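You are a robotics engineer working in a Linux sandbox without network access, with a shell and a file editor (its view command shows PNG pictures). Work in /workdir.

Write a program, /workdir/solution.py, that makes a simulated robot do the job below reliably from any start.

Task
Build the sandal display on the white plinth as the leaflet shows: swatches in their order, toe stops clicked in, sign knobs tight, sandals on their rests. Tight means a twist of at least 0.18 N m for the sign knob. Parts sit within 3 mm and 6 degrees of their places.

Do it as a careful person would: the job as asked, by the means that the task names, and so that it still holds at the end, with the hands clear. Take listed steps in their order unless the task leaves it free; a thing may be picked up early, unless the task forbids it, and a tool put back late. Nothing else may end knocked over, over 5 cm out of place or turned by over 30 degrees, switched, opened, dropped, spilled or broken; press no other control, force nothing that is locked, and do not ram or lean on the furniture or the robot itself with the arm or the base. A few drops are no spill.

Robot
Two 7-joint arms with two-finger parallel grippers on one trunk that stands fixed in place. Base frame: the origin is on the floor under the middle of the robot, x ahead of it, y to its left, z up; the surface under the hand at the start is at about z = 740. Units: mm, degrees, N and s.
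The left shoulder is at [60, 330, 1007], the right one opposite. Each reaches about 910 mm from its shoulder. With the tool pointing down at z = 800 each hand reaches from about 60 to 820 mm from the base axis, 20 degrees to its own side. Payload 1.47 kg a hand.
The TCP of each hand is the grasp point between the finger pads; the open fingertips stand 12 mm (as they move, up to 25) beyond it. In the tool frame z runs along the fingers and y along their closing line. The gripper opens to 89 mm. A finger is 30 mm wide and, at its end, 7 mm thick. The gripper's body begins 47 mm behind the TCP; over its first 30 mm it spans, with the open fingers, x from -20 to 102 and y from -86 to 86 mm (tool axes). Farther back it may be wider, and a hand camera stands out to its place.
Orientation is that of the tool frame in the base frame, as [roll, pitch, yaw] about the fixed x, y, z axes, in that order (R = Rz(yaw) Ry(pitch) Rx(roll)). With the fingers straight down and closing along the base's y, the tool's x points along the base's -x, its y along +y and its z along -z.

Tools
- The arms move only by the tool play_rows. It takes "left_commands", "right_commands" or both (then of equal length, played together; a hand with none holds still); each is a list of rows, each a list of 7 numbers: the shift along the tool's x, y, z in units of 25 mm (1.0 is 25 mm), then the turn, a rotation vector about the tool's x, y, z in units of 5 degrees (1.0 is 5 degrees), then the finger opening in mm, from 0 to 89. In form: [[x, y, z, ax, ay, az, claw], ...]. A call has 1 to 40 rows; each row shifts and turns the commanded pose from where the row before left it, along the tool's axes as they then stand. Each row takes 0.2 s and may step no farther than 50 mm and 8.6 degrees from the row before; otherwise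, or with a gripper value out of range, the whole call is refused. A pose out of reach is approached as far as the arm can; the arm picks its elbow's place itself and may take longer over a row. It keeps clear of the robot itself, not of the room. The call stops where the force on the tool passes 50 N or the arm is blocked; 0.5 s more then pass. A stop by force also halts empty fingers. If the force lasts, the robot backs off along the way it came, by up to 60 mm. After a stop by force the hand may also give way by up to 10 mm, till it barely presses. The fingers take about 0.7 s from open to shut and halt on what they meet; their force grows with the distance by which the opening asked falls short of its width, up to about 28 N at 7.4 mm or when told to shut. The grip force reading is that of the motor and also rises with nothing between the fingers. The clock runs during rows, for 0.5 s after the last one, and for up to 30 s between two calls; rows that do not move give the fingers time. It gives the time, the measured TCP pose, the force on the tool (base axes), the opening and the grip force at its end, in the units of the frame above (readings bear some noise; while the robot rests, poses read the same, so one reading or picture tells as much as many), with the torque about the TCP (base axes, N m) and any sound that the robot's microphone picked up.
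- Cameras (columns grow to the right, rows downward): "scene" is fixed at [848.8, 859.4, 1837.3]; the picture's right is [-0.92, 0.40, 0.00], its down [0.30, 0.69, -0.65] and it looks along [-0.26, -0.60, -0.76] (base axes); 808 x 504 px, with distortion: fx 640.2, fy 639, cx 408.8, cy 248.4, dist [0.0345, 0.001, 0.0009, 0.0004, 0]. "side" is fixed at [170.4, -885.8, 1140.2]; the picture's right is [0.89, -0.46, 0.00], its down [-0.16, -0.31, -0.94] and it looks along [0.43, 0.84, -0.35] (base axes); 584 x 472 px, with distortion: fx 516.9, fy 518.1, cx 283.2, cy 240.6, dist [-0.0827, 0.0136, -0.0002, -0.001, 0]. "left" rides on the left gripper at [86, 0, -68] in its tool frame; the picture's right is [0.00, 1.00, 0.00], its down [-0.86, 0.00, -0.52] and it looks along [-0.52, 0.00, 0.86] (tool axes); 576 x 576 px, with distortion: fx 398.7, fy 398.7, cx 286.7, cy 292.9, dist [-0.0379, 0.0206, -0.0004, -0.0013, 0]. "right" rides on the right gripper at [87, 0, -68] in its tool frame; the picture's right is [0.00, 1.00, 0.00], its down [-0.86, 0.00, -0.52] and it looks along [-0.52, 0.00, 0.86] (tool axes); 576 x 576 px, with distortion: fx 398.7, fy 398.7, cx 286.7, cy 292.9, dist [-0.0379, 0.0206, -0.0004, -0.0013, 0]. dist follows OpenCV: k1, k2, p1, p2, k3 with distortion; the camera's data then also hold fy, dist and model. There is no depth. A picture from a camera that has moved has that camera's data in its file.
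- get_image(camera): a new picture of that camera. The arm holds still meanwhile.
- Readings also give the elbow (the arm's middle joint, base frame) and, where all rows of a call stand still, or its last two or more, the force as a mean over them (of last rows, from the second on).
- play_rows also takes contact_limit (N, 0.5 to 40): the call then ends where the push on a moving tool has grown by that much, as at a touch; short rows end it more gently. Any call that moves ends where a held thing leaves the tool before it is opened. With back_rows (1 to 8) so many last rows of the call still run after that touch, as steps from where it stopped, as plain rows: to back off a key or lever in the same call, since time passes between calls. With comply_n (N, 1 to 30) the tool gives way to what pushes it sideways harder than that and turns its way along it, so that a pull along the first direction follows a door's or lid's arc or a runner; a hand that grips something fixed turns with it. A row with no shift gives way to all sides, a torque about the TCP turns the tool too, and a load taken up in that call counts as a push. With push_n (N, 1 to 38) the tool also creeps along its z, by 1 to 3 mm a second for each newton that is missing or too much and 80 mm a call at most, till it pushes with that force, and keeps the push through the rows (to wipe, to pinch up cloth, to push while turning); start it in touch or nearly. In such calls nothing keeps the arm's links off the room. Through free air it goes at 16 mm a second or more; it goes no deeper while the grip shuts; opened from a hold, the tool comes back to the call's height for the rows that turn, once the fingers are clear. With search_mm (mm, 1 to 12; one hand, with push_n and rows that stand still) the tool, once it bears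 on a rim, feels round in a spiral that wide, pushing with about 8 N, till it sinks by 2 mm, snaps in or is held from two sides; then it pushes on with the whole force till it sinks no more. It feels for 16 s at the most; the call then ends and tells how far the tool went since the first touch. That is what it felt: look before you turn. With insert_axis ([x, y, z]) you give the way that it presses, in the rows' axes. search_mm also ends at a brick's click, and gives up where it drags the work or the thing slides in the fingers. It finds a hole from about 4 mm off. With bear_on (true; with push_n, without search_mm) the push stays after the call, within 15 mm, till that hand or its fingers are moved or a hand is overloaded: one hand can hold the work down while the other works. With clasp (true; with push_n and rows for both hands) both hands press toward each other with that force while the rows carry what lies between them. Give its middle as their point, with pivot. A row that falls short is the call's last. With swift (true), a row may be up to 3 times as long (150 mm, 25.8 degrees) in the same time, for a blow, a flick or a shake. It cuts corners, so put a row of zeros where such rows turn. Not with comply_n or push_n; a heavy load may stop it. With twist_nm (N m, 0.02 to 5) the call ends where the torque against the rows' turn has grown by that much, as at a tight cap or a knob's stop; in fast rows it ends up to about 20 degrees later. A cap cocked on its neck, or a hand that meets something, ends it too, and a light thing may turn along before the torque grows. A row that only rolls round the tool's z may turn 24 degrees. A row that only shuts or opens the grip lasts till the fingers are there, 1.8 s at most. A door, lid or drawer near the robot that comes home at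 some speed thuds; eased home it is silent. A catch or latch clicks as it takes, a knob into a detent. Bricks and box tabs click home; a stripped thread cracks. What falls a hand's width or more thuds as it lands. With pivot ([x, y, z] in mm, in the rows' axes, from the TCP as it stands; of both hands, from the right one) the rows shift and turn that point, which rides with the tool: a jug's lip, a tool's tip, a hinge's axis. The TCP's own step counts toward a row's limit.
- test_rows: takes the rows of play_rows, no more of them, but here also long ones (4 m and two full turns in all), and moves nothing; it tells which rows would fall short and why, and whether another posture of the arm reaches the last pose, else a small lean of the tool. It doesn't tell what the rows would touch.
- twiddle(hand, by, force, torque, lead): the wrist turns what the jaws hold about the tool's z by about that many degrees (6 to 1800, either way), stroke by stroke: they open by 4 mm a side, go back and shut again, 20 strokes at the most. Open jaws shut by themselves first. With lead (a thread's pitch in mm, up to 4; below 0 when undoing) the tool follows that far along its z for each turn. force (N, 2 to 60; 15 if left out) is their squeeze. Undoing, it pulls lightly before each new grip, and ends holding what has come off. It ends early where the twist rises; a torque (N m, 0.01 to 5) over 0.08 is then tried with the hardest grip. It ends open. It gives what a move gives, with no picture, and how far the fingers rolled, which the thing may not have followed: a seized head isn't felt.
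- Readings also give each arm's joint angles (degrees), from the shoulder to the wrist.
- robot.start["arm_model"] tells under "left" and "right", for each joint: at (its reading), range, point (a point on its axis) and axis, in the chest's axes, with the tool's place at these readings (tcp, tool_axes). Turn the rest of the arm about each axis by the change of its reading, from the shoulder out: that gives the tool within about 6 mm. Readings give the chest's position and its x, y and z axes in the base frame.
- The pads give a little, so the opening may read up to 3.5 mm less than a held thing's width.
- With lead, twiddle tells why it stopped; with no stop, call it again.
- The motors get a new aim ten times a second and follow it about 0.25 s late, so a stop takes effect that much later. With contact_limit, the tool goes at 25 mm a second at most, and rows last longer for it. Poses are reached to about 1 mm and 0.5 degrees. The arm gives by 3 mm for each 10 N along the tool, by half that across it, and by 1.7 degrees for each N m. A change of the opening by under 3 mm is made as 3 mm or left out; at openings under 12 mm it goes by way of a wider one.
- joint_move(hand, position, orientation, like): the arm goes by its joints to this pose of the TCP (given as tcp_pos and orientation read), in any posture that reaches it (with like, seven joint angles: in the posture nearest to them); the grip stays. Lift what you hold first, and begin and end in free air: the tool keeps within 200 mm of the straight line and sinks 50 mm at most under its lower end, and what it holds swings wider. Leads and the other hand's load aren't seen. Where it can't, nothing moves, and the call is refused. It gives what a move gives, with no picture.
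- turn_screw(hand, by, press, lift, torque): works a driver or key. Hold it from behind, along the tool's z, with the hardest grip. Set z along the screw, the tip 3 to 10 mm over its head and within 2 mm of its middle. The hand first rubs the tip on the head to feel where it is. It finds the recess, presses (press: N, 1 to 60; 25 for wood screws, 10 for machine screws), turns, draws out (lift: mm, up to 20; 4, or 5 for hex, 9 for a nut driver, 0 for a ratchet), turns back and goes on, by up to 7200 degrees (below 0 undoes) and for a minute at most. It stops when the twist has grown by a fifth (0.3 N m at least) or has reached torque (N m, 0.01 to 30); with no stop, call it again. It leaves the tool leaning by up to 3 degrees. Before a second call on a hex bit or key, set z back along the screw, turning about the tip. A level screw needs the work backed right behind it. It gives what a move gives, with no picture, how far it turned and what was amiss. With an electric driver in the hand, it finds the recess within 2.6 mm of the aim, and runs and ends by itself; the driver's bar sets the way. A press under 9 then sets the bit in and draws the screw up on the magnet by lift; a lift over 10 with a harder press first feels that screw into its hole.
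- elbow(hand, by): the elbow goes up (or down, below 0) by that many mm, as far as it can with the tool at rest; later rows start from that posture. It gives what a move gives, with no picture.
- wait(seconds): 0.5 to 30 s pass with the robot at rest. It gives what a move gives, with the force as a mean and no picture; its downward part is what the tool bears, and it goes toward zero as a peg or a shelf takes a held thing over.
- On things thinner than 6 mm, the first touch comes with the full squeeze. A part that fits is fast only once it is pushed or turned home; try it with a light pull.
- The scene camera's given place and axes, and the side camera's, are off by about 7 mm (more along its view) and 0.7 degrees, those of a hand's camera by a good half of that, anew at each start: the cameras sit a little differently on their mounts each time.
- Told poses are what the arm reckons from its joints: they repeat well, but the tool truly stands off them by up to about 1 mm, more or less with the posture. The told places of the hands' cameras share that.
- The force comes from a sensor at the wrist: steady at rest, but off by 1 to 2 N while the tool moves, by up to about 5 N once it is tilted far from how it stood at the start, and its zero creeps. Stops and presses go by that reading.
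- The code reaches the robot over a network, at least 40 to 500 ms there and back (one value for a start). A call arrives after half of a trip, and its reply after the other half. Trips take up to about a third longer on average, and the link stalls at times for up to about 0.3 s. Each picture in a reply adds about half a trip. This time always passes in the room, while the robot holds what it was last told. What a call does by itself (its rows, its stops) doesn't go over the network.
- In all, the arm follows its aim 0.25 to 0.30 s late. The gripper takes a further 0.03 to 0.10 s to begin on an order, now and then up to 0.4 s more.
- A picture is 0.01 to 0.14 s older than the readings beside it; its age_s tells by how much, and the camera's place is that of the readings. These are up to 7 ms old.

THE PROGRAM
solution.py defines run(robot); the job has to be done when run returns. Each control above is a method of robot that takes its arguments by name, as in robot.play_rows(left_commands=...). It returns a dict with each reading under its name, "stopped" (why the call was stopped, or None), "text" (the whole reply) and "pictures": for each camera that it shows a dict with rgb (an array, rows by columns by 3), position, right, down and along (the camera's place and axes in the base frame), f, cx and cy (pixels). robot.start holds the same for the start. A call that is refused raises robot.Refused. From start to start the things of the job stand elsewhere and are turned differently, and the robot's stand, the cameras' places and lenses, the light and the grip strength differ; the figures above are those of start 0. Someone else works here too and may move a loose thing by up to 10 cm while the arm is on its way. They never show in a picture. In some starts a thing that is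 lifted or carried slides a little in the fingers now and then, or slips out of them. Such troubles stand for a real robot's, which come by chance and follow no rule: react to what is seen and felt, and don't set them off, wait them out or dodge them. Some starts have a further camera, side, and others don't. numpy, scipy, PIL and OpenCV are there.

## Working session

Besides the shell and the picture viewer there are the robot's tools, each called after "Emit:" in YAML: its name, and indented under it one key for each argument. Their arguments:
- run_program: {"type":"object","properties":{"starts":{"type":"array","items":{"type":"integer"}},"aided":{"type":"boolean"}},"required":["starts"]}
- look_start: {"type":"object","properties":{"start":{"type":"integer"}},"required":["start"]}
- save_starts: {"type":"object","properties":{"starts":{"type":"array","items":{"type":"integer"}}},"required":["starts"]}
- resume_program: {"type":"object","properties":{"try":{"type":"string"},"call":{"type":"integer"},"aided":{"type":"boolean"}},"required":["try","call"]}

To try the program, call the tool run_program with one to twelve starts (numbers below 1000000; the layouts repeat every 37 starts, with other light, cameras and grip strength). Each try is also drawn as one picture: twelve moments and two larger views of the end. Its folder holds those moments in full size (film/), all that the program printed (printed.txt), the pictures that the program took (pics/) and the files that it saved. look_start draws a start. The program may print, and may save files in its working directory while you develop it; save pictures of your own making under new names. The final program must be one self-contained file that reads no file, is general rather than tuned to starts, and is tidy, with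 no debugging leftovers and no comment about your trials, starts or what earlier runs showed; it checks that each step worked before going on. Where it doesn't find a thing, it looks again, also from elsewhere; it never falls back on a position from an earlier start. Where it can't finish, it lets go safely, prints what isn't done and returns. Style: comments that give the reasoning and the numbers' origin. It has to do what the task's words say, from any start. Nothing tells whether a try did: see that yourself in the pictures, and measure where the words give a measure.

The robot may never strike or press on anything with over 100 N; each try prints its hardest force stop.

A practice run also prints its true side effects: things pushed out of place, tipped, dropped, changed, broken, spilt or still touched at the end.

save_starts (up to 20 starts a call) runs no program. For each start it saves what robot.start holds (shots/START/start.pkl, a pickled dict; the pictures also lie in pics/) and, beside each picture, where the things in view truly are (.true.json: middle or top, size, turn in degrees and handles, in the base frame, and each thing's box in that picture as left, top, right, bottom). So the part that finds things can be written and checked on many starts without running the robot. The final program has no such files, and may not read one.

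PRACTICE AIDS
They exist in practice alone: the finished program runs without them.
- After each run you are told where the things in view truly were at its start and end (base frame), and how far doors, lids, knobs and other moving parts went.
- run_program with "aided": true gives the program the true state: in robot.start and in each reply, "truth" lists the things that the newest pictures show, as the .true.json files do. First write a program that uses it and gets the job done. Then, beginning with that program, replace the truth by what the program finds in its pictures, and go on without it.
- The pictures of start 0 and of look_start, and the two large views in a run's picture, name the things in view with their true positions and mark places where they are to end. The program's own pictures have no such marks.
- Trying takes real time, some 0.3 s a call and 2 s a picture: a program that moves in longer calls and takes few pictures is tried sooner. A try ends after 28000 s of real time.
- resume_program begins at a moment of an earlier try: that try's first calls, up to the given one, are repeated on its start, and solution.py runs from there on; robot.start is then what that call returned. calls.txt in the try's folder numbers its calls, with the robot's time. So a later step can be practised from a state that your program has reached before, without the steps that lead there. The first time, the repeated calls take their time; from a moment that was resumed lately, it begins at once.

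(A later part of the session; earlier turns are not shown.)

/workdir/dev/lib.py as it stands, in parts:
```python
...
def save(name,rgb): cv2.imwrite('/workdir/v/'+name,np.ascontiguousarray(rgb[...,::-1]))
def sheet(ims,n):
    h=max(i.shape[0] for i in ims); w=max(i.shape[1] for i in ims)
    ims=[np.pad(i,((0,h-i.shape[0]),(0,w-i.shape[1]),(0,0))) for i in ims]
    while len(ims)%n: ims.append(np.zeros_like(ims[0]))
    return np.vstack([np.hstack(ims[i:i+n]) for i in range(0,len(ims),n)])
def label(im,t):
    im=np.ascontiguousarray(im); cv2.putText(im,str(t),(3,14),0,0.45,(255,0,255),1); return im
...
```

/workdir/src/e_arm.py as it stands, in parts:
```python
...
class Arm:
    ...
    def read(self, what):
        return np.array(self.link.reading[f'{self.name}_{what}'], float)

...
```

```bash
cd /workdir; cp solution.py /tmp/final_v1.py; for r in 326 332 336; do ls runs/040_start$r; ls runs/040_start$r/pics | wc -l; ls runs/040_start$r/pics | tail -8; done; tail -5 runs/040_start326/calls.txt | cut -c1-250; cat dev/lib.py
```

```text
calls.txt
film
film.png
pics
printed.txt
solution.py
254
766_left.json
766_left.png
772_left.json
772_left.png
777_left.json
777_left.png
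782_left.json
782_left.png
calls.txt
film
film.png
pics
printed.txt
solution.py
262
733_left.json
733_left.png
737_right.json
737_right.png
757_left.json
757_left.png
766_left.json
766_left.png
calls.txt
film
film.png
pics
printed.txt
solution.py
266
774_left.json
774_left.png
777_left.json
777_left.png
780_left.json
780_left.png
784_left.json
784_left.png
927 1420.5 s play_rows
928 1421.5 s play_rows
929 1422.9 s play_rows
930 1423.0 s test_rows
931 1426.8 s play_rows
"the program's modules, for offline tests"
import glob,json,pickle,sys,os
for f in sorted(glob.glob('/workdir/src/[a-y]_*.py')): exec(compile(open(f).read(),f,'exec'))
np.set_printoptions(suppress=True,precision=2,linewidth=200)
def save(name,rgb): cv2.imwrite('/workdir/v/'+name,np.ascontiguousarray(rgb[...,::-1]))
def sheet(ims,n):
    h=max(i.shape[0] for i in ims); w=max(i.shape[1] for i in ims)
    ims=[np.pad(i,((0,h-i.shape[0]),(0,w-i.shape[1]),(0,0))) for i in ims]
    while len(ims)%n: ims.append(np.zeros_like(ims[0]))
    return np.vstack([np.hstack(ims[i:i+n]) for i in range(0,len(ims),n)])
def label(im,t):
    im=np.ascontiguousarray(im); cv2.putText(im,str(t),(3,14),0,0.45,(255,0,255),1); return im
def old_view(png,opening=89,seat=None):
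    c=json.load(open(png[:-4]+'.json')); c['rgb']=cv2.imread(png)[...,::-1].copy()
    cam=pose(c['position'],np.array([c['right'],c['down'],c['along']]).T)
    return View(c,cam@inverse(CAMERA),opening,seat or Seat())
def overlay(shape,T,view,obst=(),size=400,pad=12,gamma=0.7,dots=True,mask=False):
    "crop round the model with its visible edge points"
    m=Match(shape,T,view,grown(obst,-0.8) if len(obst) else obst,2)
    uv=view.project(apply(T,shape.vertices)); c=(uv.min(0)+uv.max(0))/2; r=min(np.ptp(uv,axis=0).max()/2+pad,300); s=size/(2*r)
    M=np.array([[s,0,size/2-s*c[0]],[0,s,size/2-s*c[1]]])
    im=((view.rgb/255.)**gamma*255).astype(np.uint8)
    if mask: im=im//(2-view.open[...,None])
    im=cv2.warpAffine(im,M,(size,size),flags=cv2.INTER_CUBIC)
    if dots:
      for p,st,o in zip(m.pixels,m.strength,m.offset):
        q=(M[:,:2]@p+M[:,2]); good=st*np.exp(-.5*(o/1.2)**2)>0.35
        cv2.circle(im,(int(q[0]*8),int(q[1]*8)),9,(0,255,0) if good else (255,0,255),-1,cv2.LINE_AA,3)
    return im
def load_run(d):
    D=pickle.load(open(d+'/data.pkl','rb')); seats={}; V=[]
    for x in D['views']:
        v=View.__new__(View); v.__dict__.update(x)
        s=seats.setdefault(x['hand'],Seat()); s.__dict__.update(x['seat']); v.seat=s; v.update(); V.append(v)
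    T={}
    for v in V:
        for t in v.truth or []: T.setdefault((t['name'],tuple(np.round(np.array(t['centre'])/8))),t)
    return D['kit'],V,list(T.values())
RUNS=sorted(glob.glob('/workdir/runs/021_*')+glob.glob('/workdir/runs/023_*'))
def crop(v,p,r,size=250,g=.55,text=''):
    p=np.asarray(p,float); c=v.project(p[None])[0]; rr=r*v.focal[0]/np.linalg.norm(p-v.eye); s=size/2/rr
    im=cv2.warpAffine(((v.rgb/255.)**g*255).astype(np.uint8),np.array([[s,0,size/2-s*c[0]],[0,s,size/2-s*c[1]]]),(size,size),flags=cv2.INTER_CUBIC)
    return label(im,'%s d%.0f el%.0f'%(text,np.linalg.norm(p-v.eye),90-angle(v.eye-p,Z)))
def nearest(V,p,n=3): return sorted([v for v in V if v.shows(np.asarray(p,float)[None])[0]],key=lambda v:np.linalg.norm(v.eye-p))[:n]

def log(*a): pass
def trace(*a): pass
def keep(*a): pass
def show(*a): pass
def truth_error(*a): return ''
def run_data(d):
    d=sorted(glob.glob('/workdir/runs/'+d+'*'))[0] if not d.startswith('/') else d
    D=pickle.load(open(d+'/data.pkl','rb')); D['dir']=d; return D
def view_at(D,call):
    x=[v for v in D['views'] if v['call']==call][0]; v=View.__new__(View); v.__dict__.update(x)
    v.seat=Seat(); v.seat.__dict__.update(D['final']['seats'][x['hand']=='right'])
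    f=sorted([p for p in glob.glob(D['dir']+'/pics/*.png') if not os.path.basename(p).startswith('000')],key=lambda p:int(os.path.basename(p).split('_')[0]))
    f=f[len(f)-len(D['views']):][[u['call'] for u in D['views']].index(call)]; assert x['hand'] in f
    v.rgb=cv2.GaussianBlur(cv2.imread(f)[...,::-1].copy(),(0,0),0.7); v.update(); return v
def offline(D,state=None):
    "a Builder in a saved state, with no robot behind it"
    class R: start=dict(D['start']); Refused=Exception
    b=Builder(R); s=D['final'] if state is None else D['states'][state]
    b.kit,b.leaflet,b.unseen,b.order=s['kit'],s['leaflet'],s['unseen'],s['order']
    for a,x in zip(b.arms,s['seats']): a.seat.__dict__.update(x)
    for p in b.parts: p.__dict__.update(s['parts'][p.name])
    return b
```

View /workdir/runs/040_start326/film.png

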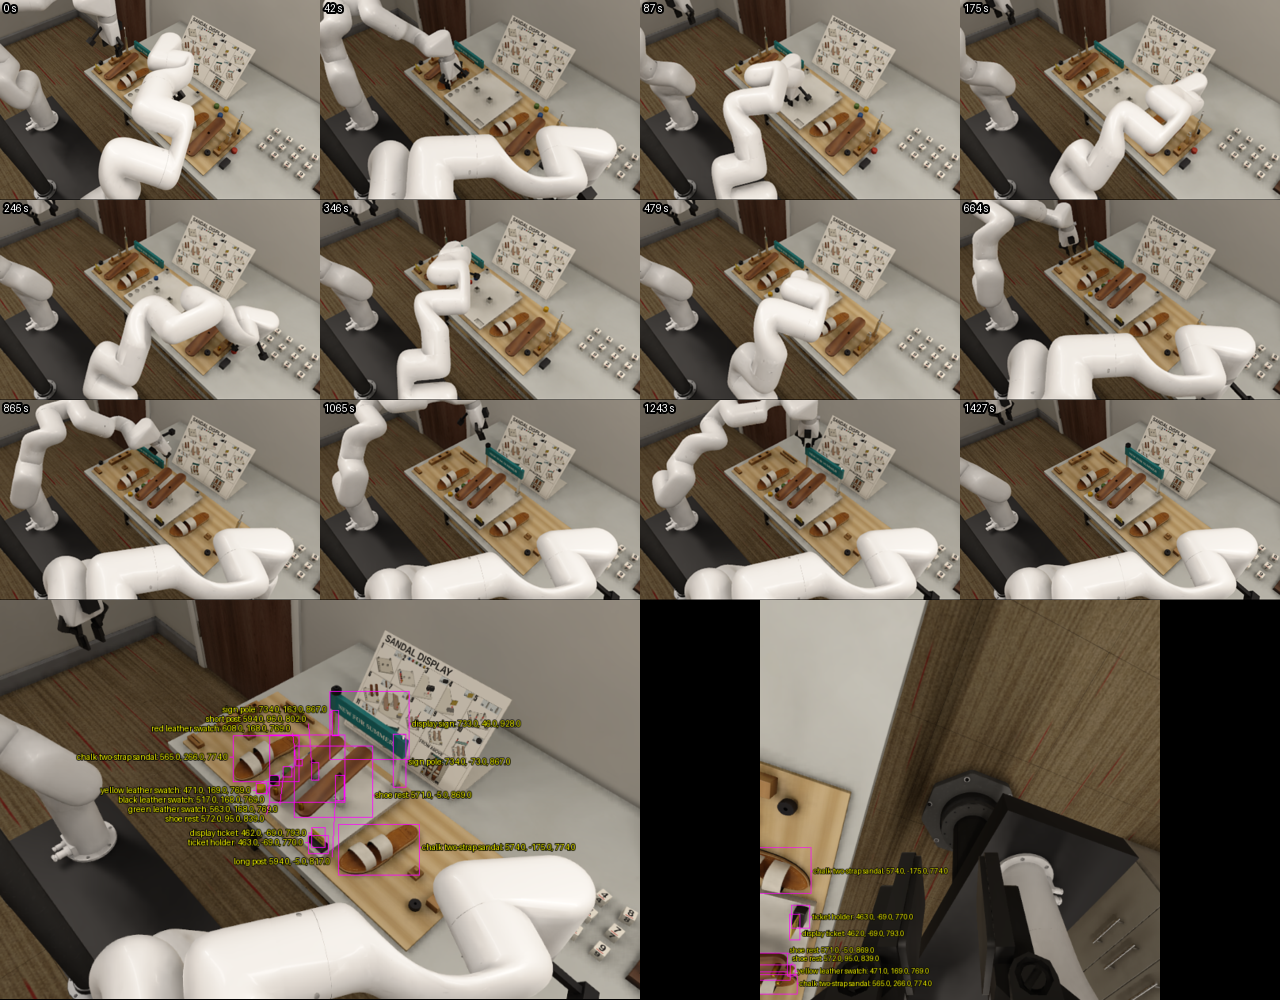

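```bash
cd /workdir; cat > /tmp/pics.py <<'E'
exec(open('/workdir/dev/lib.py').read())
run,a,b=sys.argv[1],int(sys.argv[2]),int(sys.argv[3]); size=int(sys.argv[4]) if len(sys.argv)>4 else 320
f=sorted(glob.glob('/workdir/runs/%s/pics/*.png'%run),key=lambda p:int(os.path.basename(p).split('_')[0]))
f=f[a:b or None]
ims=[label(cv2.resize(((cv2.imread(p)[...,::-1]/255.)**0.7*255).astype(np.uint8),(size,size),interpolation=cv2.INTER_AREA),os.path.basename(p)) for p in f]
save('s.png',sheet(ims,max(1,1600//size)))
E
python /tmp/pics.py 040_start326 -15 0; grep -n get_image runs/040_start326/calls.txt | tail -16 | tr '\n' ';'; echo; sed -n '780,830p' runs/040_start326/calls.txt | tr '\n' ';'
```

```text
660:660 972.5 s get_image;664:664 980.1 s get_image;667:667 984.4 s get_image;670:670 987.5 s get_image;673:673 990.4 s get_image;677:677 999.1 s get_image;685:685 1010.1 s get_image;690:690 1015.5 s get_image;693:693 1017.8 s get_image;696:696 1021.3 s get_image;700:700 1028.3 s get_image;707:707 1039.9 s get_image;714:714 1048.5 s get_image;720:720 1058.8 s get_image;724:724 1064.9 s get_image;729:729 1070.9 s get_image;
780 1160.5 s play_rows;781 1164.9 s play_rows;782 1166.1 s play_rows;783 1168.1 s play_rows;784 1169.1 s play_rows;785 1170.1 s play_rows;786 1171.4 s play_rows;787 1172.6 s play_rows;788 1177.4 s play_rows;789 1178.7 s play_rows;790 1180.7 s play_rows;791 1181.7 s play_rows;792 1182.7 s play_rows;793 1183.9 s play_rows;794 1185.4 s play_rows;795 1190.2 s play_rows;796 1191.4 s play_rows;797 1193.3 s play_rows;798 1194.3 s play_rows;799 1195.3 s play_rows;800 1196.6 s play_rows;801 1197.8 s play_rows;802 1202.2 s play_rows;803 1203.5 s play_rows;804 1205.3 s play_rows;805 1206.3 s play_rows;806 1207.4 s play_rows;807 1208.4 s play_rows;808 1209.6 s play_rows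;809 1210.8 s play_rows;810 1214.9 s play_rows;811 1216.1 s play_rows;812 1218.0 s play_rows;813 1219.0 s play_rows;814 1220.2 s play_rows;815 1221.4 s play_rows;816 1226.3 s play_rows;817 1227.5 s play_rows;818 1229.6 s play_rows;819 1230.6 s play_rows;820 1231.6 s play_rows;821 1232.9 s play_rows;822 1234.1 s play_rows;823 1239.3 s play_rows;824 1240.6 s play_rows;825 1242.4 s play_rows;826 1243.4 s play_rows;827 1244.5 s play_rows;828 1245.5 s play_rows;829 1246.7 s play_rows;830 1248.2 s play_rows;
```

View /workdir/v/s.png

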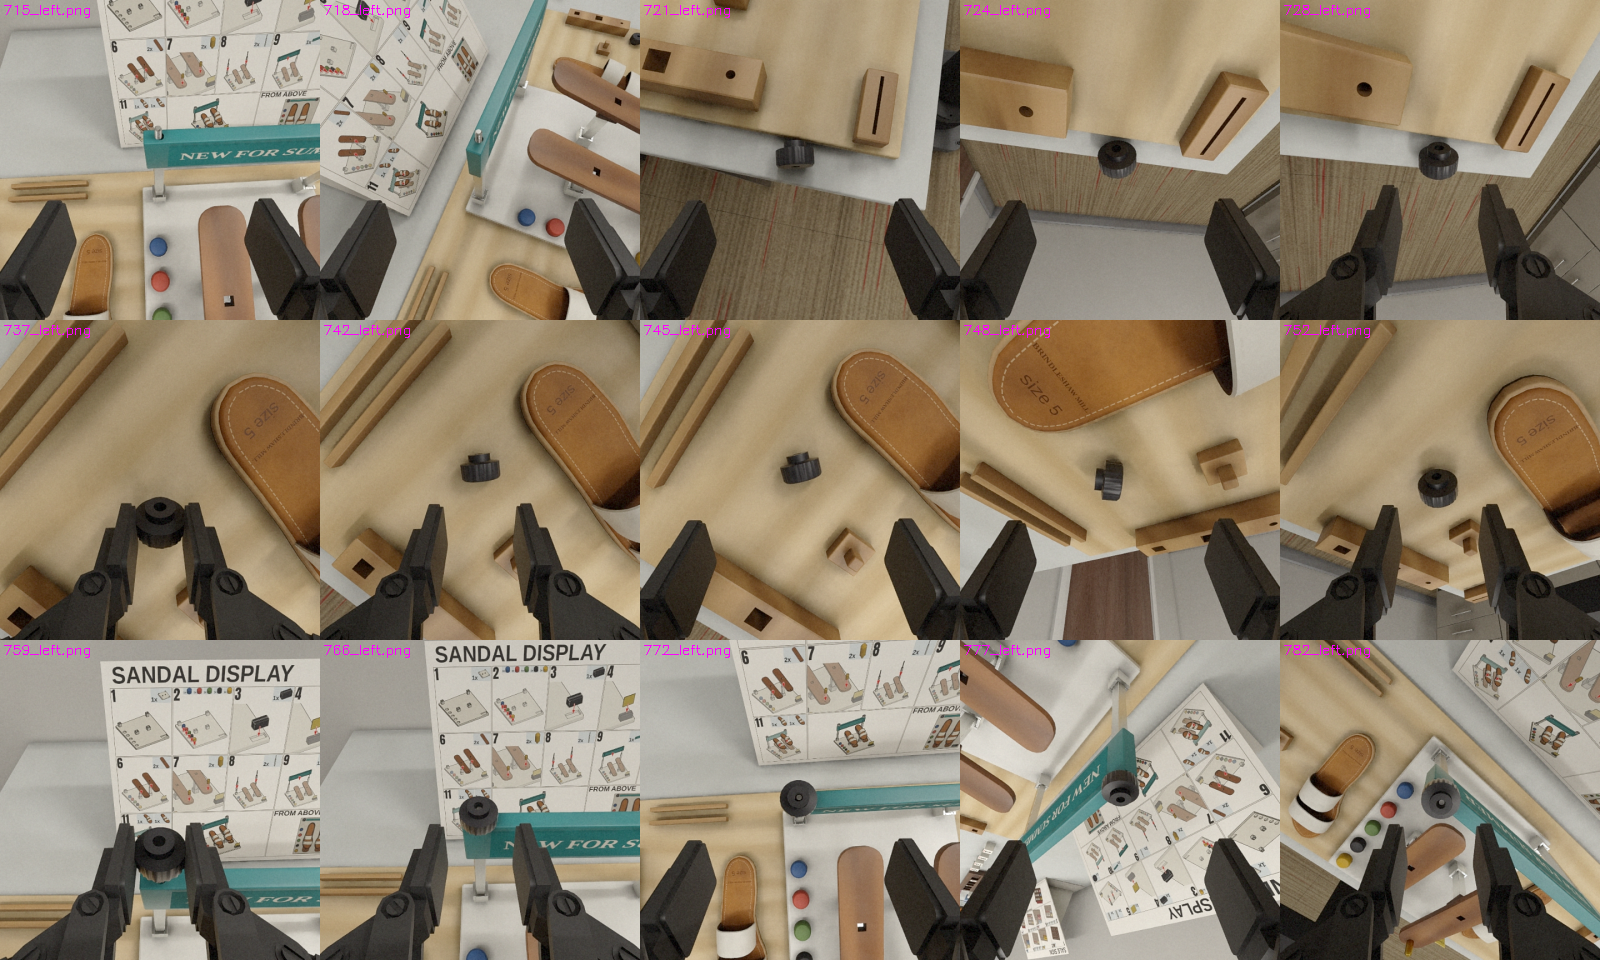

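```bash
cd /workdir; grep -n "def knob_shape" -A12 src/b_models.py; python /tmp/pics.py 040_start336 -25 0 266; cp v/s.png v/s1.png; ls runs/040_start330/pics/*.png | wc -l;  python /tmp/pics.py 040_start330 -30 -12 266
```

```text
211:def knob_shape():
212-    pieces = [turned_solid([(13.3, 6), (13.3, 19.4), (12.7, 20)], 'black'), turned_solid([(7.5, 0), (7.5, 6)], 'black'),
213-              Mark(ring(3.1, 20, count=12)), Mark(ring(3.1, 0, count=12)[::-1])]
214-    return Shape(pieces, np.vstack([drum(13.4, (6, 20)), drum(7.5, (0, 6))]), spacing=2)
215-
216-
217-# The left sandal's insole, counter-clockwise from the toe's tip, and its height along x.
218-INSOLE = np.array([(-113, -9), (-110, -17.5), (-102.5, -25.5), (-91.5, -31), (-77, -34.5), (-61, -36.5), (-44, -35.5),
219-                   (-31, -32.5), (-16, -27), (-1, -22), (17, -20.5), (34, -22), (54, -25), (90, -24.5), (101, -19),
220-                   (108.5, -11.5), (112, -0.5), (108.5, 12), (99.5, 18.5), (87, 23), (49, 27), (14, 30.5), (-1, 32),
221-                   (-21, 35), (-41, 36.5), (-61, 35), (-77, 31), (-92, 23.5), (-103, 14.5), (-111, 2)])
222-INSOLE_HEIGHT = ((-112, -60, 20, 112), (11, 8, 13.4, 16))
223-# The edges of its two straps: x at the inner foot, x at the outer foot, y of both feet, height.
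138
```

View /workdir/v/s1.png

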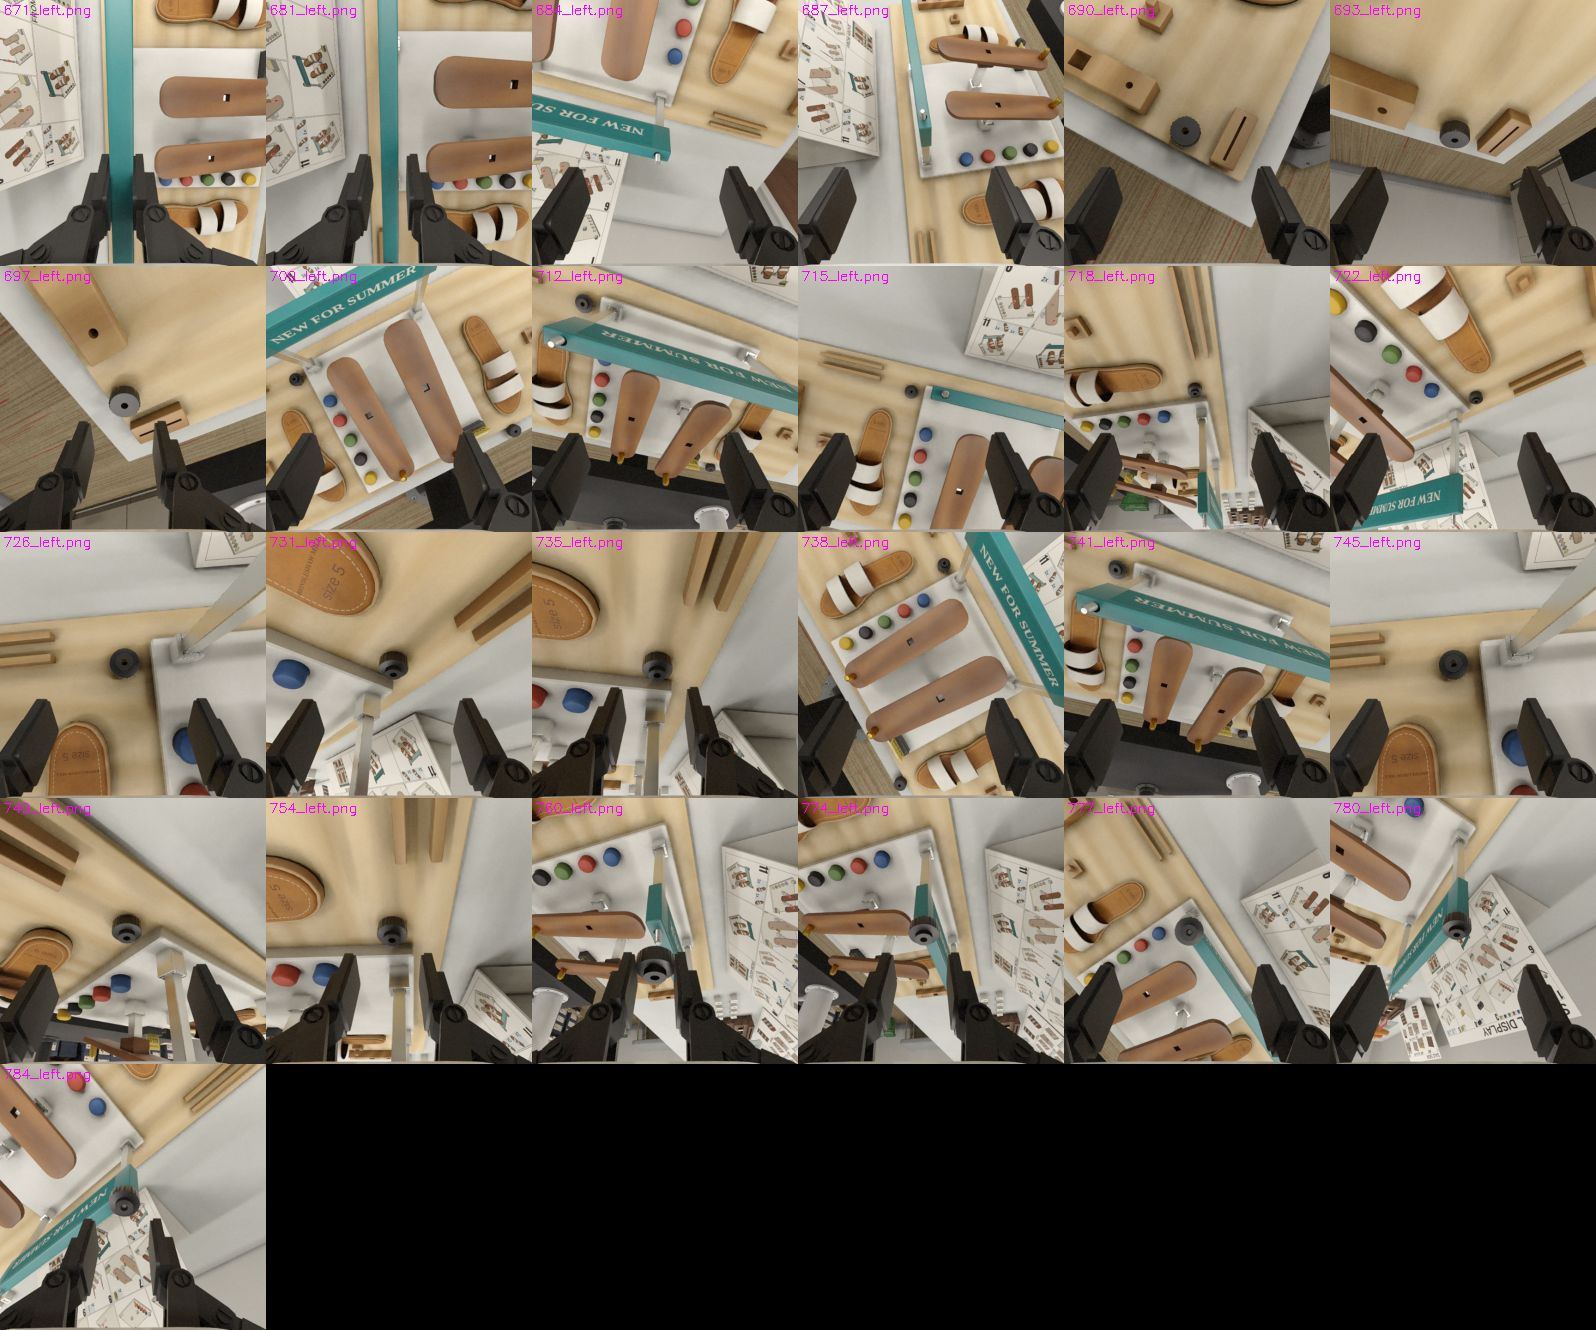

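View /workdir/v/s.png

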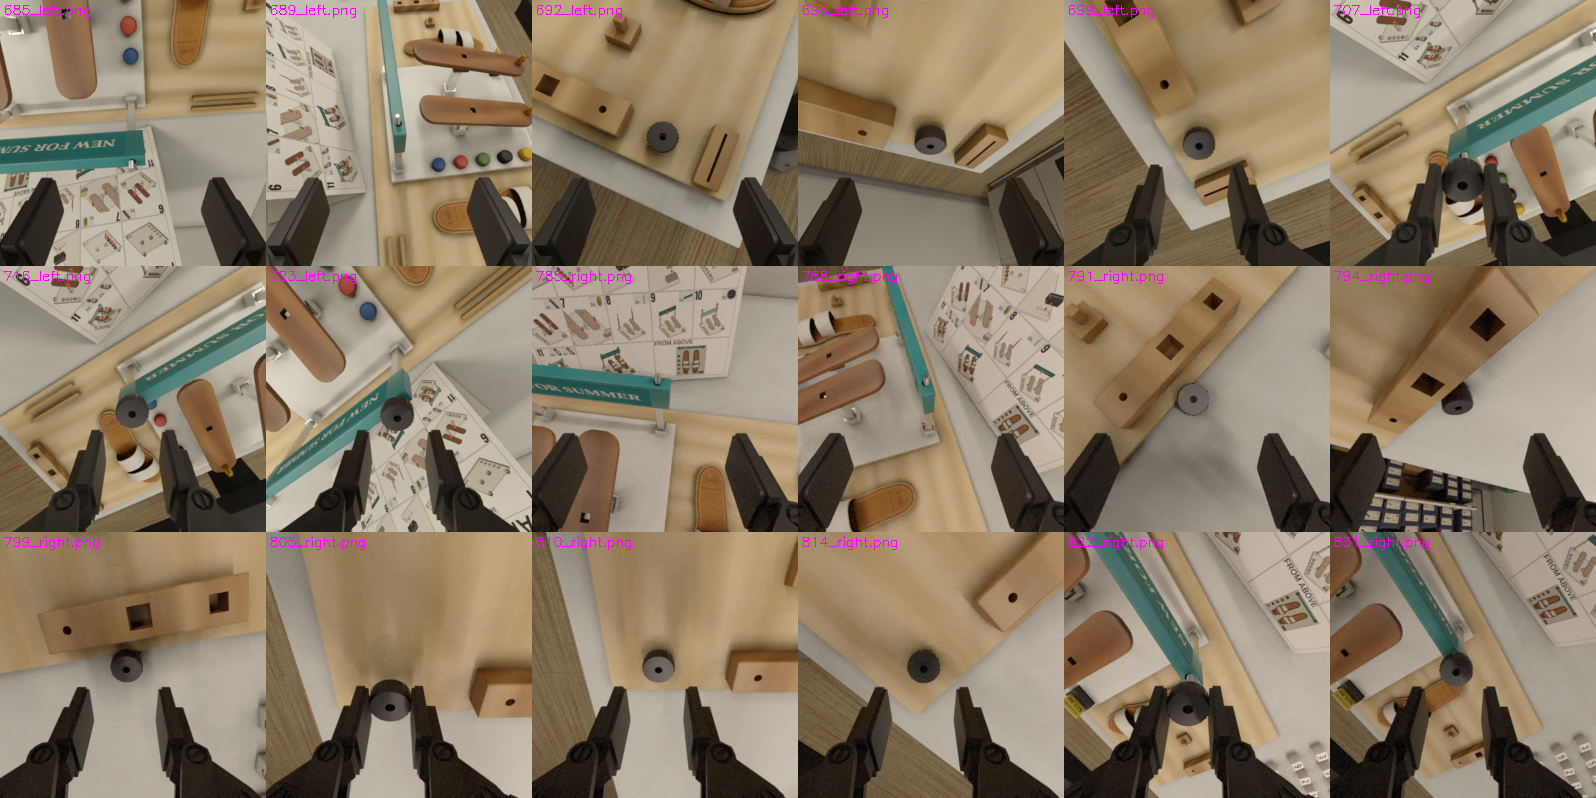

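```bash
cd /workdir; cat src/c_vision.py
```

```text
# ----------------------------------------------------------------------------------------------
# Seeing. A part is placed by pulling its model's edges onto the edges in one or more pictures.
# ----------------------------------------------------------------------------------------------


class Seat:
    """What is learnt about one hand: its arm's offset, its camera's true seat and colour cast."""

    def __init__(self):
        self.offset, self.mount, self.white = np.zeros(3), np.eye(4), np.ones(3, np.float32)


class View:
    """One picture of a hand camera, with the camera's pose and the part that the fingers hide."""

    def __init__(self, picture, told_tool, opening, seat):
        axes = np.array([picture[key] for key in ('right', 'down', 'along')], float).T
        self.told = pose(picture['position'], Rotation.from_matrix(axes).as_matrix())
        self.told_tool, self.opening, self.seat = told_tool, opening, seat
        self.focal = np.array([picture['f'], picture.get('fy', picture['f'])])
        self.centre = np.array([picture['cx'], picture['cy']])
        self.dist = np.array(picture.get('dist', np.zeros(5)), float)
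        self.rgb = cv2.GaussianBlur(np.ascontiguousarray(picture['rgb']), (0, 0), 0.7)
        self.others = np.zeros((0, 5, 3))      # the other arm, where it may be in the way
        self.update()

    def update(self):
        self.tool = shifted(self.told_tool, self.seat.offset)
        self.camera = shifted(self.told, self.seat.offset) @ self.seat.mount
        self.eye = self.camera[:3, 3]
        self.maps, self.news = {}, None
        self.open = np.ones(self.rgb.shape[:2], np.uint8)
        palm = box((-24, 24), (-53, 53), (-56, -46))
        for points in corners(moved(grown(np.vstack([finger_boxes(self.opening), palm]), 1.0), self.tool)):
            if self.local(points)[:, 2].min() > 15:
                cv2.fillConvexPoly(self.open, cv2.convexHull(self.project(points).round().astype(np.int32)), 0)

    def local(self, points):
        return (points - self.eye) @ self.camera[:3, :3]

    def project(self, points):
        q = self.local(np.asarray(points, float))
        xy = np.clip(q[..., :2] / np.maximum(q[..., 2:], 1.0), -3, 3)
        x, y = xy[..., 0], xy[..., 1]
        k1, k2, p1, p2, k3 = self.dist
        r = np.minimum(x * x + y * y, 1.5)         # the lens model holds only inside the picture
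        scale = 1 + r * (k1 + r * (k2 + r * k3))
        return self.centre + self.focal * np.stack([x * scale + 2 * p1 * x * y + p2 * (r + 2 * x * x),
                                                    y * scale + 2 * p2 * x * y + p1 * (r + 2 * y * y)], -1)

    def rays(self, pixels):
        lens = np.array([[self.focal[0], 0, self.centre[0]], [0, self.focal[1], self.centre[1]], [0, 0, 1]])
        flat = cv2.undistortPoints(np.asarray(pixels, float).reshape(-1, 1, 2), lens, self.dist)[:, 0]
        return unit(np.c_[flat, np.ones(len(flat))] @ self.camera[:3, :3].T)

    def sample(self, image, pixels):
        return cv2.remap(image, pixels.astype(np.float32), None, cv2.INTER_LINEAR, borderMode=cv2.BORDER_REPLICATE)

    def shows(self, points, obstacles=()):
        """Which points lie in the picture, hidden neither by the fingers nor by the boxes."""
        pixels = self.project(points)
        ok = (self.local(points)[:, 2] > 30) & ((pixels > 4) & (pixels < np.array(self.open.shape[::-1]) - 5)).all(1)
        ok[ok] = self.open[pixels[ok, 1].astype(int), pixels[ok, 0].astype(int)] > 0
        for boxes in (obstacles, self.others):
            if len(boxes) and ok.any():
                ok[ok] = ray_lengths(self.eye, points[ok] - self.eye, boxes) > 1
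        return ok

    def discounted(self, things, boxes, table, leaflet):
        """The same view, in which edges count little off the table, on the leaflet, and where known
        things (pairs of shape and pose) or the boxes account for them."""
        view, size = copy.copy(self), self.open.shape[::-1]
        rays = self.rays(np.stack(np.meshgrid(*(np.arange(2, pixels, 4) for pixels in size)), -1))
        to_table, to_leaflet, to_above = (ray_lengths(self.eye, rays, solid)
                                          for solid in (table, leaflet, grown(table, (15, 15, 50))))
        on_table = (np.isfinite(to_above) & (to_table <= to_leaflet)).reshape(len(self.open[2::4]), -1)
        view.news = 0.25 + 0.75 * cv2.resize(cv2.erode(on_table.astype(np.float32), np.ones((3, 3))), size)
        neighbours = [(a, a | bit) for a in range(8) for bit in (1, 2, 4) if not a & bit]
        ends = corners(np.vstack([boxes, table]))[:, neighbours]
        points = np.vstack([np.linspace(a, b, int(np.linalg.norm(b - a) / 2) + 2) for a, b in ends.reshape(-1, 2, 3)])
        pixels = [self.project(points[self.shows(points, grown(np.vstack([boxes, table]), -1.5))])]
        pixels += [visible_edges(shape, T, self, ())[2] for shape, T in things]
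        for u, v in np.vstack(pixels).round().astype(int):
            cv2.circle(view.news, (u, v), 3, 0.25, -1)
        return view

    def picture(self):
        if 'picture' not in self.maps:
            self.maps['picture'] = self.rgb.astype(np.float32)
        return self.maps['picture']

    def colour(self, name):
        """For each pixel, from 0 to 1, how well it goes with one of the kit's colours."""
        if name not in self.maps:
            if len(self.maps) > 3:
                self.maps.clear()              # they take 1.3 MB each and are quickly made anew
            self.maps[name] = colour_map(self.picture() / self.seat.white, name)
        return self.maps[name]


def ramp(value, zero, one):
    return np.clip((value - zero) / (one - zero), 0, 1).astype(np.float32)


def colour_map(rgb, name):
    """The kit's colours lie well apart in u = log(r/g) and w = log(g/b), whatever the exposure.

    The board is at (0.13, 0.26), the racks at (0.23, 0.32), table and plinth at (0, 0)."""
    r, g, b = np.moveaxis(np.log(rgb + 6), 2, 0)
    u, w = r - g, g - b
    if name in ('black', 'white'):
        small = cv2.medianBlur(cv2.resize(g, None, fx=0.125, fy=0.125, interpolation=cv2.INTER_AREA), 3)
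        bright = cv2.resize(cv2.blur(cv2.dilate(small, np.ones((17, 17))), (9, 9)), g.shape[::-1])
        if name == 'white':
            return ramp(np.abs(u + w), 0.3, 0.14) * ramp(np.abs(u), 0.16, 0.08) * ramp(g - bright, -1.2, -0.8)
        tint = 0.22 * ramp(g - bright, -1.0, -2.0)           # dark faces take on the board's colour
        return (ramp(g - bright, -0.3, -0.65) * ramp(np.abs(u + w) - 1.5 * tint, 0.3, 0.16)
                * ramp(np.abs(u) - tint, 0.2, 0.1))
    return {'blue': lambda: ramp(w, -0.13, -0.26) * ramp(u, 0.0, -0.12),
            'teal': lambda: ramp(u, -0.12, -0.28) * ramp(np.abs(w), 0.32, 0.2),
            'green': lambda: ramp(u, 0.0, -0.12) * ramp(w, 0.18, 0.3),
            'red': lambda: ramp(u - w, 0.18, 0.36),
            'yellow': lambda: ramp(w - 2.2 * u, -0.05, 0.2) * ramp(w, 0.42, 0.65) * ramp(u, -0.02, 0.06),
            'brass': lambda: ramp(w - 1.7 * u, 0.05, 0.3) * ramp(w, 0.42, 0.7) * ramp(u, -0.02, 0.06),
            'tan': lambda: ramp(u, 0.27, 0.37) * ramp(w - u, -0.02, 0.1) * ramp(w - 2 * u, 0.15, 0.0),
            'brown': lambda: ramp(u - 0.5 * w, 0.09, 0.15) * ramp(w - u, 0.18, 0.06) * ramp(u - w, 0.36, 0.22),
            }[name]()


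def visible_edges(shape, T, view, obstacles):
    """The model's edge points that a view shows, with their pixels and outward normals."""
    eye = apply(inverse(T), view.eye)
    sight = eye - shape.points
    front_a, front_b = ((face * sight).sum(1) > 0 for face in (shape.face_a, shape.face_b))
    outline = front_a ^ front_b
    # A crease is told from the outline only where neither of its faces is seen at a graze.
    square_on = np.minimum((shape.face_a * unit(sight)).sum(1), (shape.face_b * unit(sight)).sum(1)) > 0.15
    index = np.nonzero(outline | (square_on & shape.sharp))[0]
    for k, piece in enumerate(shape.pieces):
        if piece.planes is not None and len(shape.pieces) > 1:
            depth = shape.points[index] @ piece.planes[:, :3].T + piece.planes[:, 3] + 0.2
            rate = sight[index] @ piece.planes[:, :3].T + 1e-9
            enter = np.where(rate < 0, -depth / rate, 0).max(1)
            leave = np.where(rate > 0, -depth / rate, 1).min(1)
            index = index[(enter >= leave) | (shape.piece[index] == k)]
    index = index[view.shows(apply(T, shape.points[index]), obstacles)]
    points, steps = apply(T, shape.points[index]), shape.steps[index] @ T[:3, :3].T
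    pixels = view.project(points)
    along = view.project(points + steps / 2) - view.project(points - steps / 2)
    normals = unit(along[:, ::-1] * (1, -1))
    outward = np.where(shape.mark[index, None], np.cross(shape.steps, shape.face_a)[index],
                       (shape.face_a + shape.face_b)[index])
    flip = ((view.project(points + unit(outward) @ T[:3, :3].T) - pixels) * normals).sum(1) < 0
    normals[flip] *= -1
    return index, points, pixels, normals, np.linalg.norm(along, axis=1), (outline | shape.mark)[index]


class Match:
    """For each visible edge point of a model, the likeliest edge in the picture within reach."""

    def __init__(self, shape, T, view, obstacles, reach):
        index, self.points, self.pixels, self.normals, length, outline = visible_edges(shape, T, view, obstacles)
        self.index, self.length = index, length * np.where(outline, 1.0, 0.4)
        if not len(index):
            self.offset = self.strength = np.zeros(0)
            self.slope = np.zeros((0, 3))
            return
        span = int(np.ceil(reach)) + 1
        steps = np.arange(-span - 4, span + 5)
        line = self.pixels[:, None] + steps[:, None] * self.normals[:, None]
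        beside = self.normals[:, None, ::-1] * (1.3, -1.3)
        rgb = sum(view.sample(view.picture(), line + k * beside) for k in (-1, 0, 1)) / 3

        def at(values, by):
            return values[:, 4 + by:values.shape[1] - 4 + by]

        step = at(rgb, 1) - at(rgb, -1)
        rise = np.linalg.norm(step, axis=2)
        # Contrast relative to the brightness there; the 25 keeps grain in the dark from counting.
        contrast = rise / (np.linalg.norm(at(rgb, 2) + at(rgb, -2), axis=2) / 2 + 25)
        score = contrast ** 2 / (contrast ** 2 + 0.07 ** 2)
        score[shape.hole[index]] *= step[shape.hole[index]].sum(2) > 0         # holes are darker inside
        for k, piece in enumerate(shape.pieces):
            mine = shape.piece[index] == k
            if piece.colour and mine.any():
                member = view.sample(view.colour(piece.colour), line[mine])
                inside, outside = ((at(member, 2 * s) + at(member, 4 * s)) / 2 for s in (-1, 1))
                score[mine] *= (0.1 + 0.9 * inside) * np.where(outline[mine, None], 1 - 0.7 * outside,
                                                               0.1 + 0.9 * outside)
        if view.news is not None:
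            score *= at(view.sample(view.news, line), 0)
        before, here, after = rise[:, :-2], rise[:, 1:-1], rise[:, 2:]
        score = score[:, 1:-1] * (here >= before) * (here > after)
        place = steps[5:-5] + 0.5 * (before - after) / np.minimum(before + after - 2 * here, -1e-6)
        best = np.arange(len(index)), (score * np.exp(-(steps[5:-5] / (reach + 1)) ** 2)).argmax(1)
        self.strength = score[best]
        self.offset = np.where(self.strength > 0, place[best], 0)
        # How many pixels the edge moves along its normal for each mm that the point moves.
        q, scaled = view.local(self.points), self.normals * view.focal
        slope = np.c_[scaled, -(scaled * q[:, :2]).sum(1) / q[:, 2]] / q[:, 2:]
        self.slope = slope @ view.camera[:3, :3].T

    def weights(self):
        """Neighbouring points err alike, so a view counts as 30 independent ones at most."""
        return self.strength * self.length / max(self.length.sum() / 30, 6.0)

    def by_motion(self, about):
        """Pixels per mm of shift and per degree of turn about a point, in the base frame."""
        return np.c_[self.slope, np.radians(np.cross(self.points - about, self.slope))]

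    def support(self, only=slice(None), width=1.2):
        """The length, in pixels, of the model's edges that the picture bears out."""
        return (self.length * self.strength * np.exp(-0.5 * (self.offset / width) ** 2))[only].sum()


def robust_step(J, offsets, weights, prior, drift, scale):
    """Least squares that disregard stray matches, with a prior that pulls drift back to zero."""
    step = np.zeros(J.shape[1])
    for width in (2 * scale, scale, scale):
        w = weights / (1 + ((offsets - J @ step) / width) ** 2) ** 2
        step = np.linalg.solve(J.T @ (J * w[:, None]) + np.diag(prior), J.T @ (w * offsets) - prior * drift)
    return step


# How far a first guess may be off: mm along and degrees about x, y and z.
ON_SURFACE = np.array([20, 20, 0.02, 0.02, 0.02, 20])
ANY_POSE = np.array([20, 20, 10, 20, 20, 20])
STANDING = np.array([1.2, 1.2, 0.4, 1, 1, 2])              # of a part that has been seen before
IN_A_HAND = np.array([1.5, 1.5, 1.5, 2, 2, 2])


def fit(shape, T, views, obstacles, doubt=ANY_POSE, reaches=(12, 8, 5, 3, 2, 2), axes=np.eye(3)):
    """The pose near T that suits the views, the share of its edges found, and their length."""
    drift, frame = np.zeros(6), np.kron(np.eye(2), axes)
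    obstacles = [between(view.eye, apply(T, shape.middle), shape.size.max(), obstacles) for view in views]
    for reach in reaches:
        about = apply(T, shape.middle)
        matches = [Match(shape, T, view, boxes, reach) for view, boxes in zip(views, obstacles)]
        step = robust_step(np.vstack([m.by_motion(about) for m in matches]) @ frame,
                           np.hstack([m.offset for m in matches]), np.hstack([m.weights() for m in matches]),
                           1.0 / np.square(doubt), drift, 0.6 + reach / 3)
        drift += step
        step = frame @ step
        T = shifted(turned(T, spin(step[3:]), about), step[:3])
    matches = [Match(shape, T, view, boxes, 2) for view, boxes in zip(views, obstacles)]
    length = sum(m.length.sum() for m in matches)
    return T, sum(m.support() for m in matches) / (length + 20), length


def best_fit(shape, starts, *arguments):
    return max((fit(shape, T, *arguments) for T in starts), key=lambda result: result[1])


def between(eye, point, size, boxes):
    """Those of the boxes that may hide something of this size at the point."""
    if not len(boxes):
        return boxes
    z = unit(point - eye)
    x = unit(np.cross(z, X if abs(z[0]) < 0.9 else Y))
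    half = size / 2 + 20
    beam = box((-half, half), (-half, half), (0, np.linalg.norm(point - eye) + half),
               pose(eye, np.c_[x, np.cross(z, x), z]))
    return grown(boxes[box_gaps(np.repeat(beam, len(boxes), 0), boxes) < 0], -0.8)


def find_plinth(plinth, views, height):
    """Coarse pose of the plinth: a pale rectangle with a rim of warm-coloured board round it.

    Floor and table can pass for that, so the wells and sockets must be seen in it as well."""
    guesses, cell = [], 3.0
    u, v = np.meshgrid(np.arange(100, 1000, cell), np.arange(-500, 500, cell), indexing='ij')
    for yaw in range(-12, 13, 3):
        frame = pose((0, 0, height), spin(Z * yaw))
        points = apply(frame, np.c_[u.ravel(), v.ravel(), np.zeros(u.size)])
        total, seen = np.zeros(u.shape), np.zeros(u.shape)
        for view in views:
            rgb = view.sample(view.picture(), view.project(points).reshape(*u.shape, 2)) + 6
            shown = view.shows(points).reshape(u.shape)
            total += np.log(rgb[..., 0] / rgb[..., 2]) * shown
            seen += shown

        def band(x, y, at=(0, 0)):
            size = (int(y / cell) | 1, int(x / cell) | 1)
            sums = [np.roll(cv2.blur(a, size), [-round(s / cell) for s in at], (0, 1)) for a in (total, seen)]
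            return np.where(sums[1] > 0.3, sums[0] / (sums[1] + 1e-6), np.nan)

        inside = band(300, 280)
        rims = [band(9, 280, (s * 163, 0)) for s in (1, -1)] + [band(300, 9, (0, s * 153)) for s in (1, -1)]
        contrast = np.nan_to_num(np.array(rims) - inside)
        score = (contrast.mean(0) + contrast.min(0)) / 2
        for _ in range(3):
            i, j = np.unravel_index(score.argmax(), score.shape)
            guesses.append((score[i, j], frame @ pose((u[i, j], v[i, j], 0))))
            score[np.hypot(u - u[i, j], v - v[i, j]) < 60] = 0
    tried = []
    for _, guess in sorted(guesses, key=lambda entry: -entry[0]):
        if len(tried) < 5 and all(np.linalg.norm((guess - T)[:3, 3]) > 40 for T in tried):
            tried.append(guess)
            for view in views:
                T = fit(plinth, guess, [view], (), (20, 20, 10, 1, 1, 5), (20, 12, 8, 5, 3, 2))[0]
                match = Match(plinth, T, view, (), 2)
                holes = plinth.hole[match.index]
                if match.support(only=holes) > max(150, 0.35 * match.length[holes].sum()):
                    return pose((*T[:2, 3], height), spin(Z * yaw_of(T)))
    return None


def calibrate(plinth, kit, views, obstacles, height_known):
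    """Fit the plinth's pose and the seats of the cameras that took the views, all together.

    Returns the pose and, for each view, the share of the plinth's edges that was found."""
    seats = list({id(view.seat): view.seat for view in views}.values())
    # The plinth lies level. As stated, a camera's seat is off by some 4 mm and 0.4 degrees and
    # an arm by about 1 mm. Turning hands tell all of these apart, except for the height.
    free = 0.01 if height_known else 1.0
    doubt = np.array([30, 30, 10 * free, 0.05, 0.05, 5] + [6, 6, 6, 0.6, 0.6, 0.6, 1, 1, free] * len(seats))
    drift = np.zeros(len(doubt))
    for reach in (5, 3, 2, 2) if height_known else (22, 16, 12, 8, 5, 3, 2):
        matches = [Match(plinth, kit, view, grown(moved(obstacles, kit), -0.8), reach) for view in views]
        rows = []
        for view, match in zip(views, matches):
            J, at = np.zeros((len(match.offset), len(doubt))), 6 + 9 * seats.index(view.seat)
            J[:, :6] = match.by_motion(kit[:3, 3])
            J[:, at:at + 6] = -match.by_motion(view.eye) @ np.kron(np.eye(2), view.camera[:3, :3])
            J[:, at + 6:at + 9] = -match.slope
            rows.append(J)
        step = robust_step(np.vstack(rows), np.hstack([m.offset for m in matches]),
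                           np.hstack([m.weights() for m in matches]), 1.0 / doubt ** 2, drift, 0.8 + reach / 3)
        drift += step
        kit = pose(kit[:3, 3] + step[:3], spin(step[3:6]) @ kit[:3, :3])
        for seat, change in zip(seats, step[6:].reshape(-1, 9)):
            seat.mount = seat.mount @ pose(change[:3], spin(change[3:6]))
            seat.offset = seat.offset + change[6:]
        for view in views:
            view.update()
    return kit, [m.support() / (m.length.sum() + 20) for m in matches]


def white_of(views, kit):
    """A camera's colour cast, from the plinth's white top."""
    grid = np.mgrid[-100:101:10, -90:91:10, 0:1].reshape(3, -1).T
    points = apply(kit, grid)
    rgb = np.vstack([view.sample(view.picture(), view.project(points)[None])[0, view.shows(points)] for view in views])
    rgb = rgb[rgb.max(1) <= max(245, np.percentile(rgb.max(1), 20))]          # clipped pixels have no cast
    return np.median(rgb / rgb[:, 1:2], axis=0).astype(np.float32)
```

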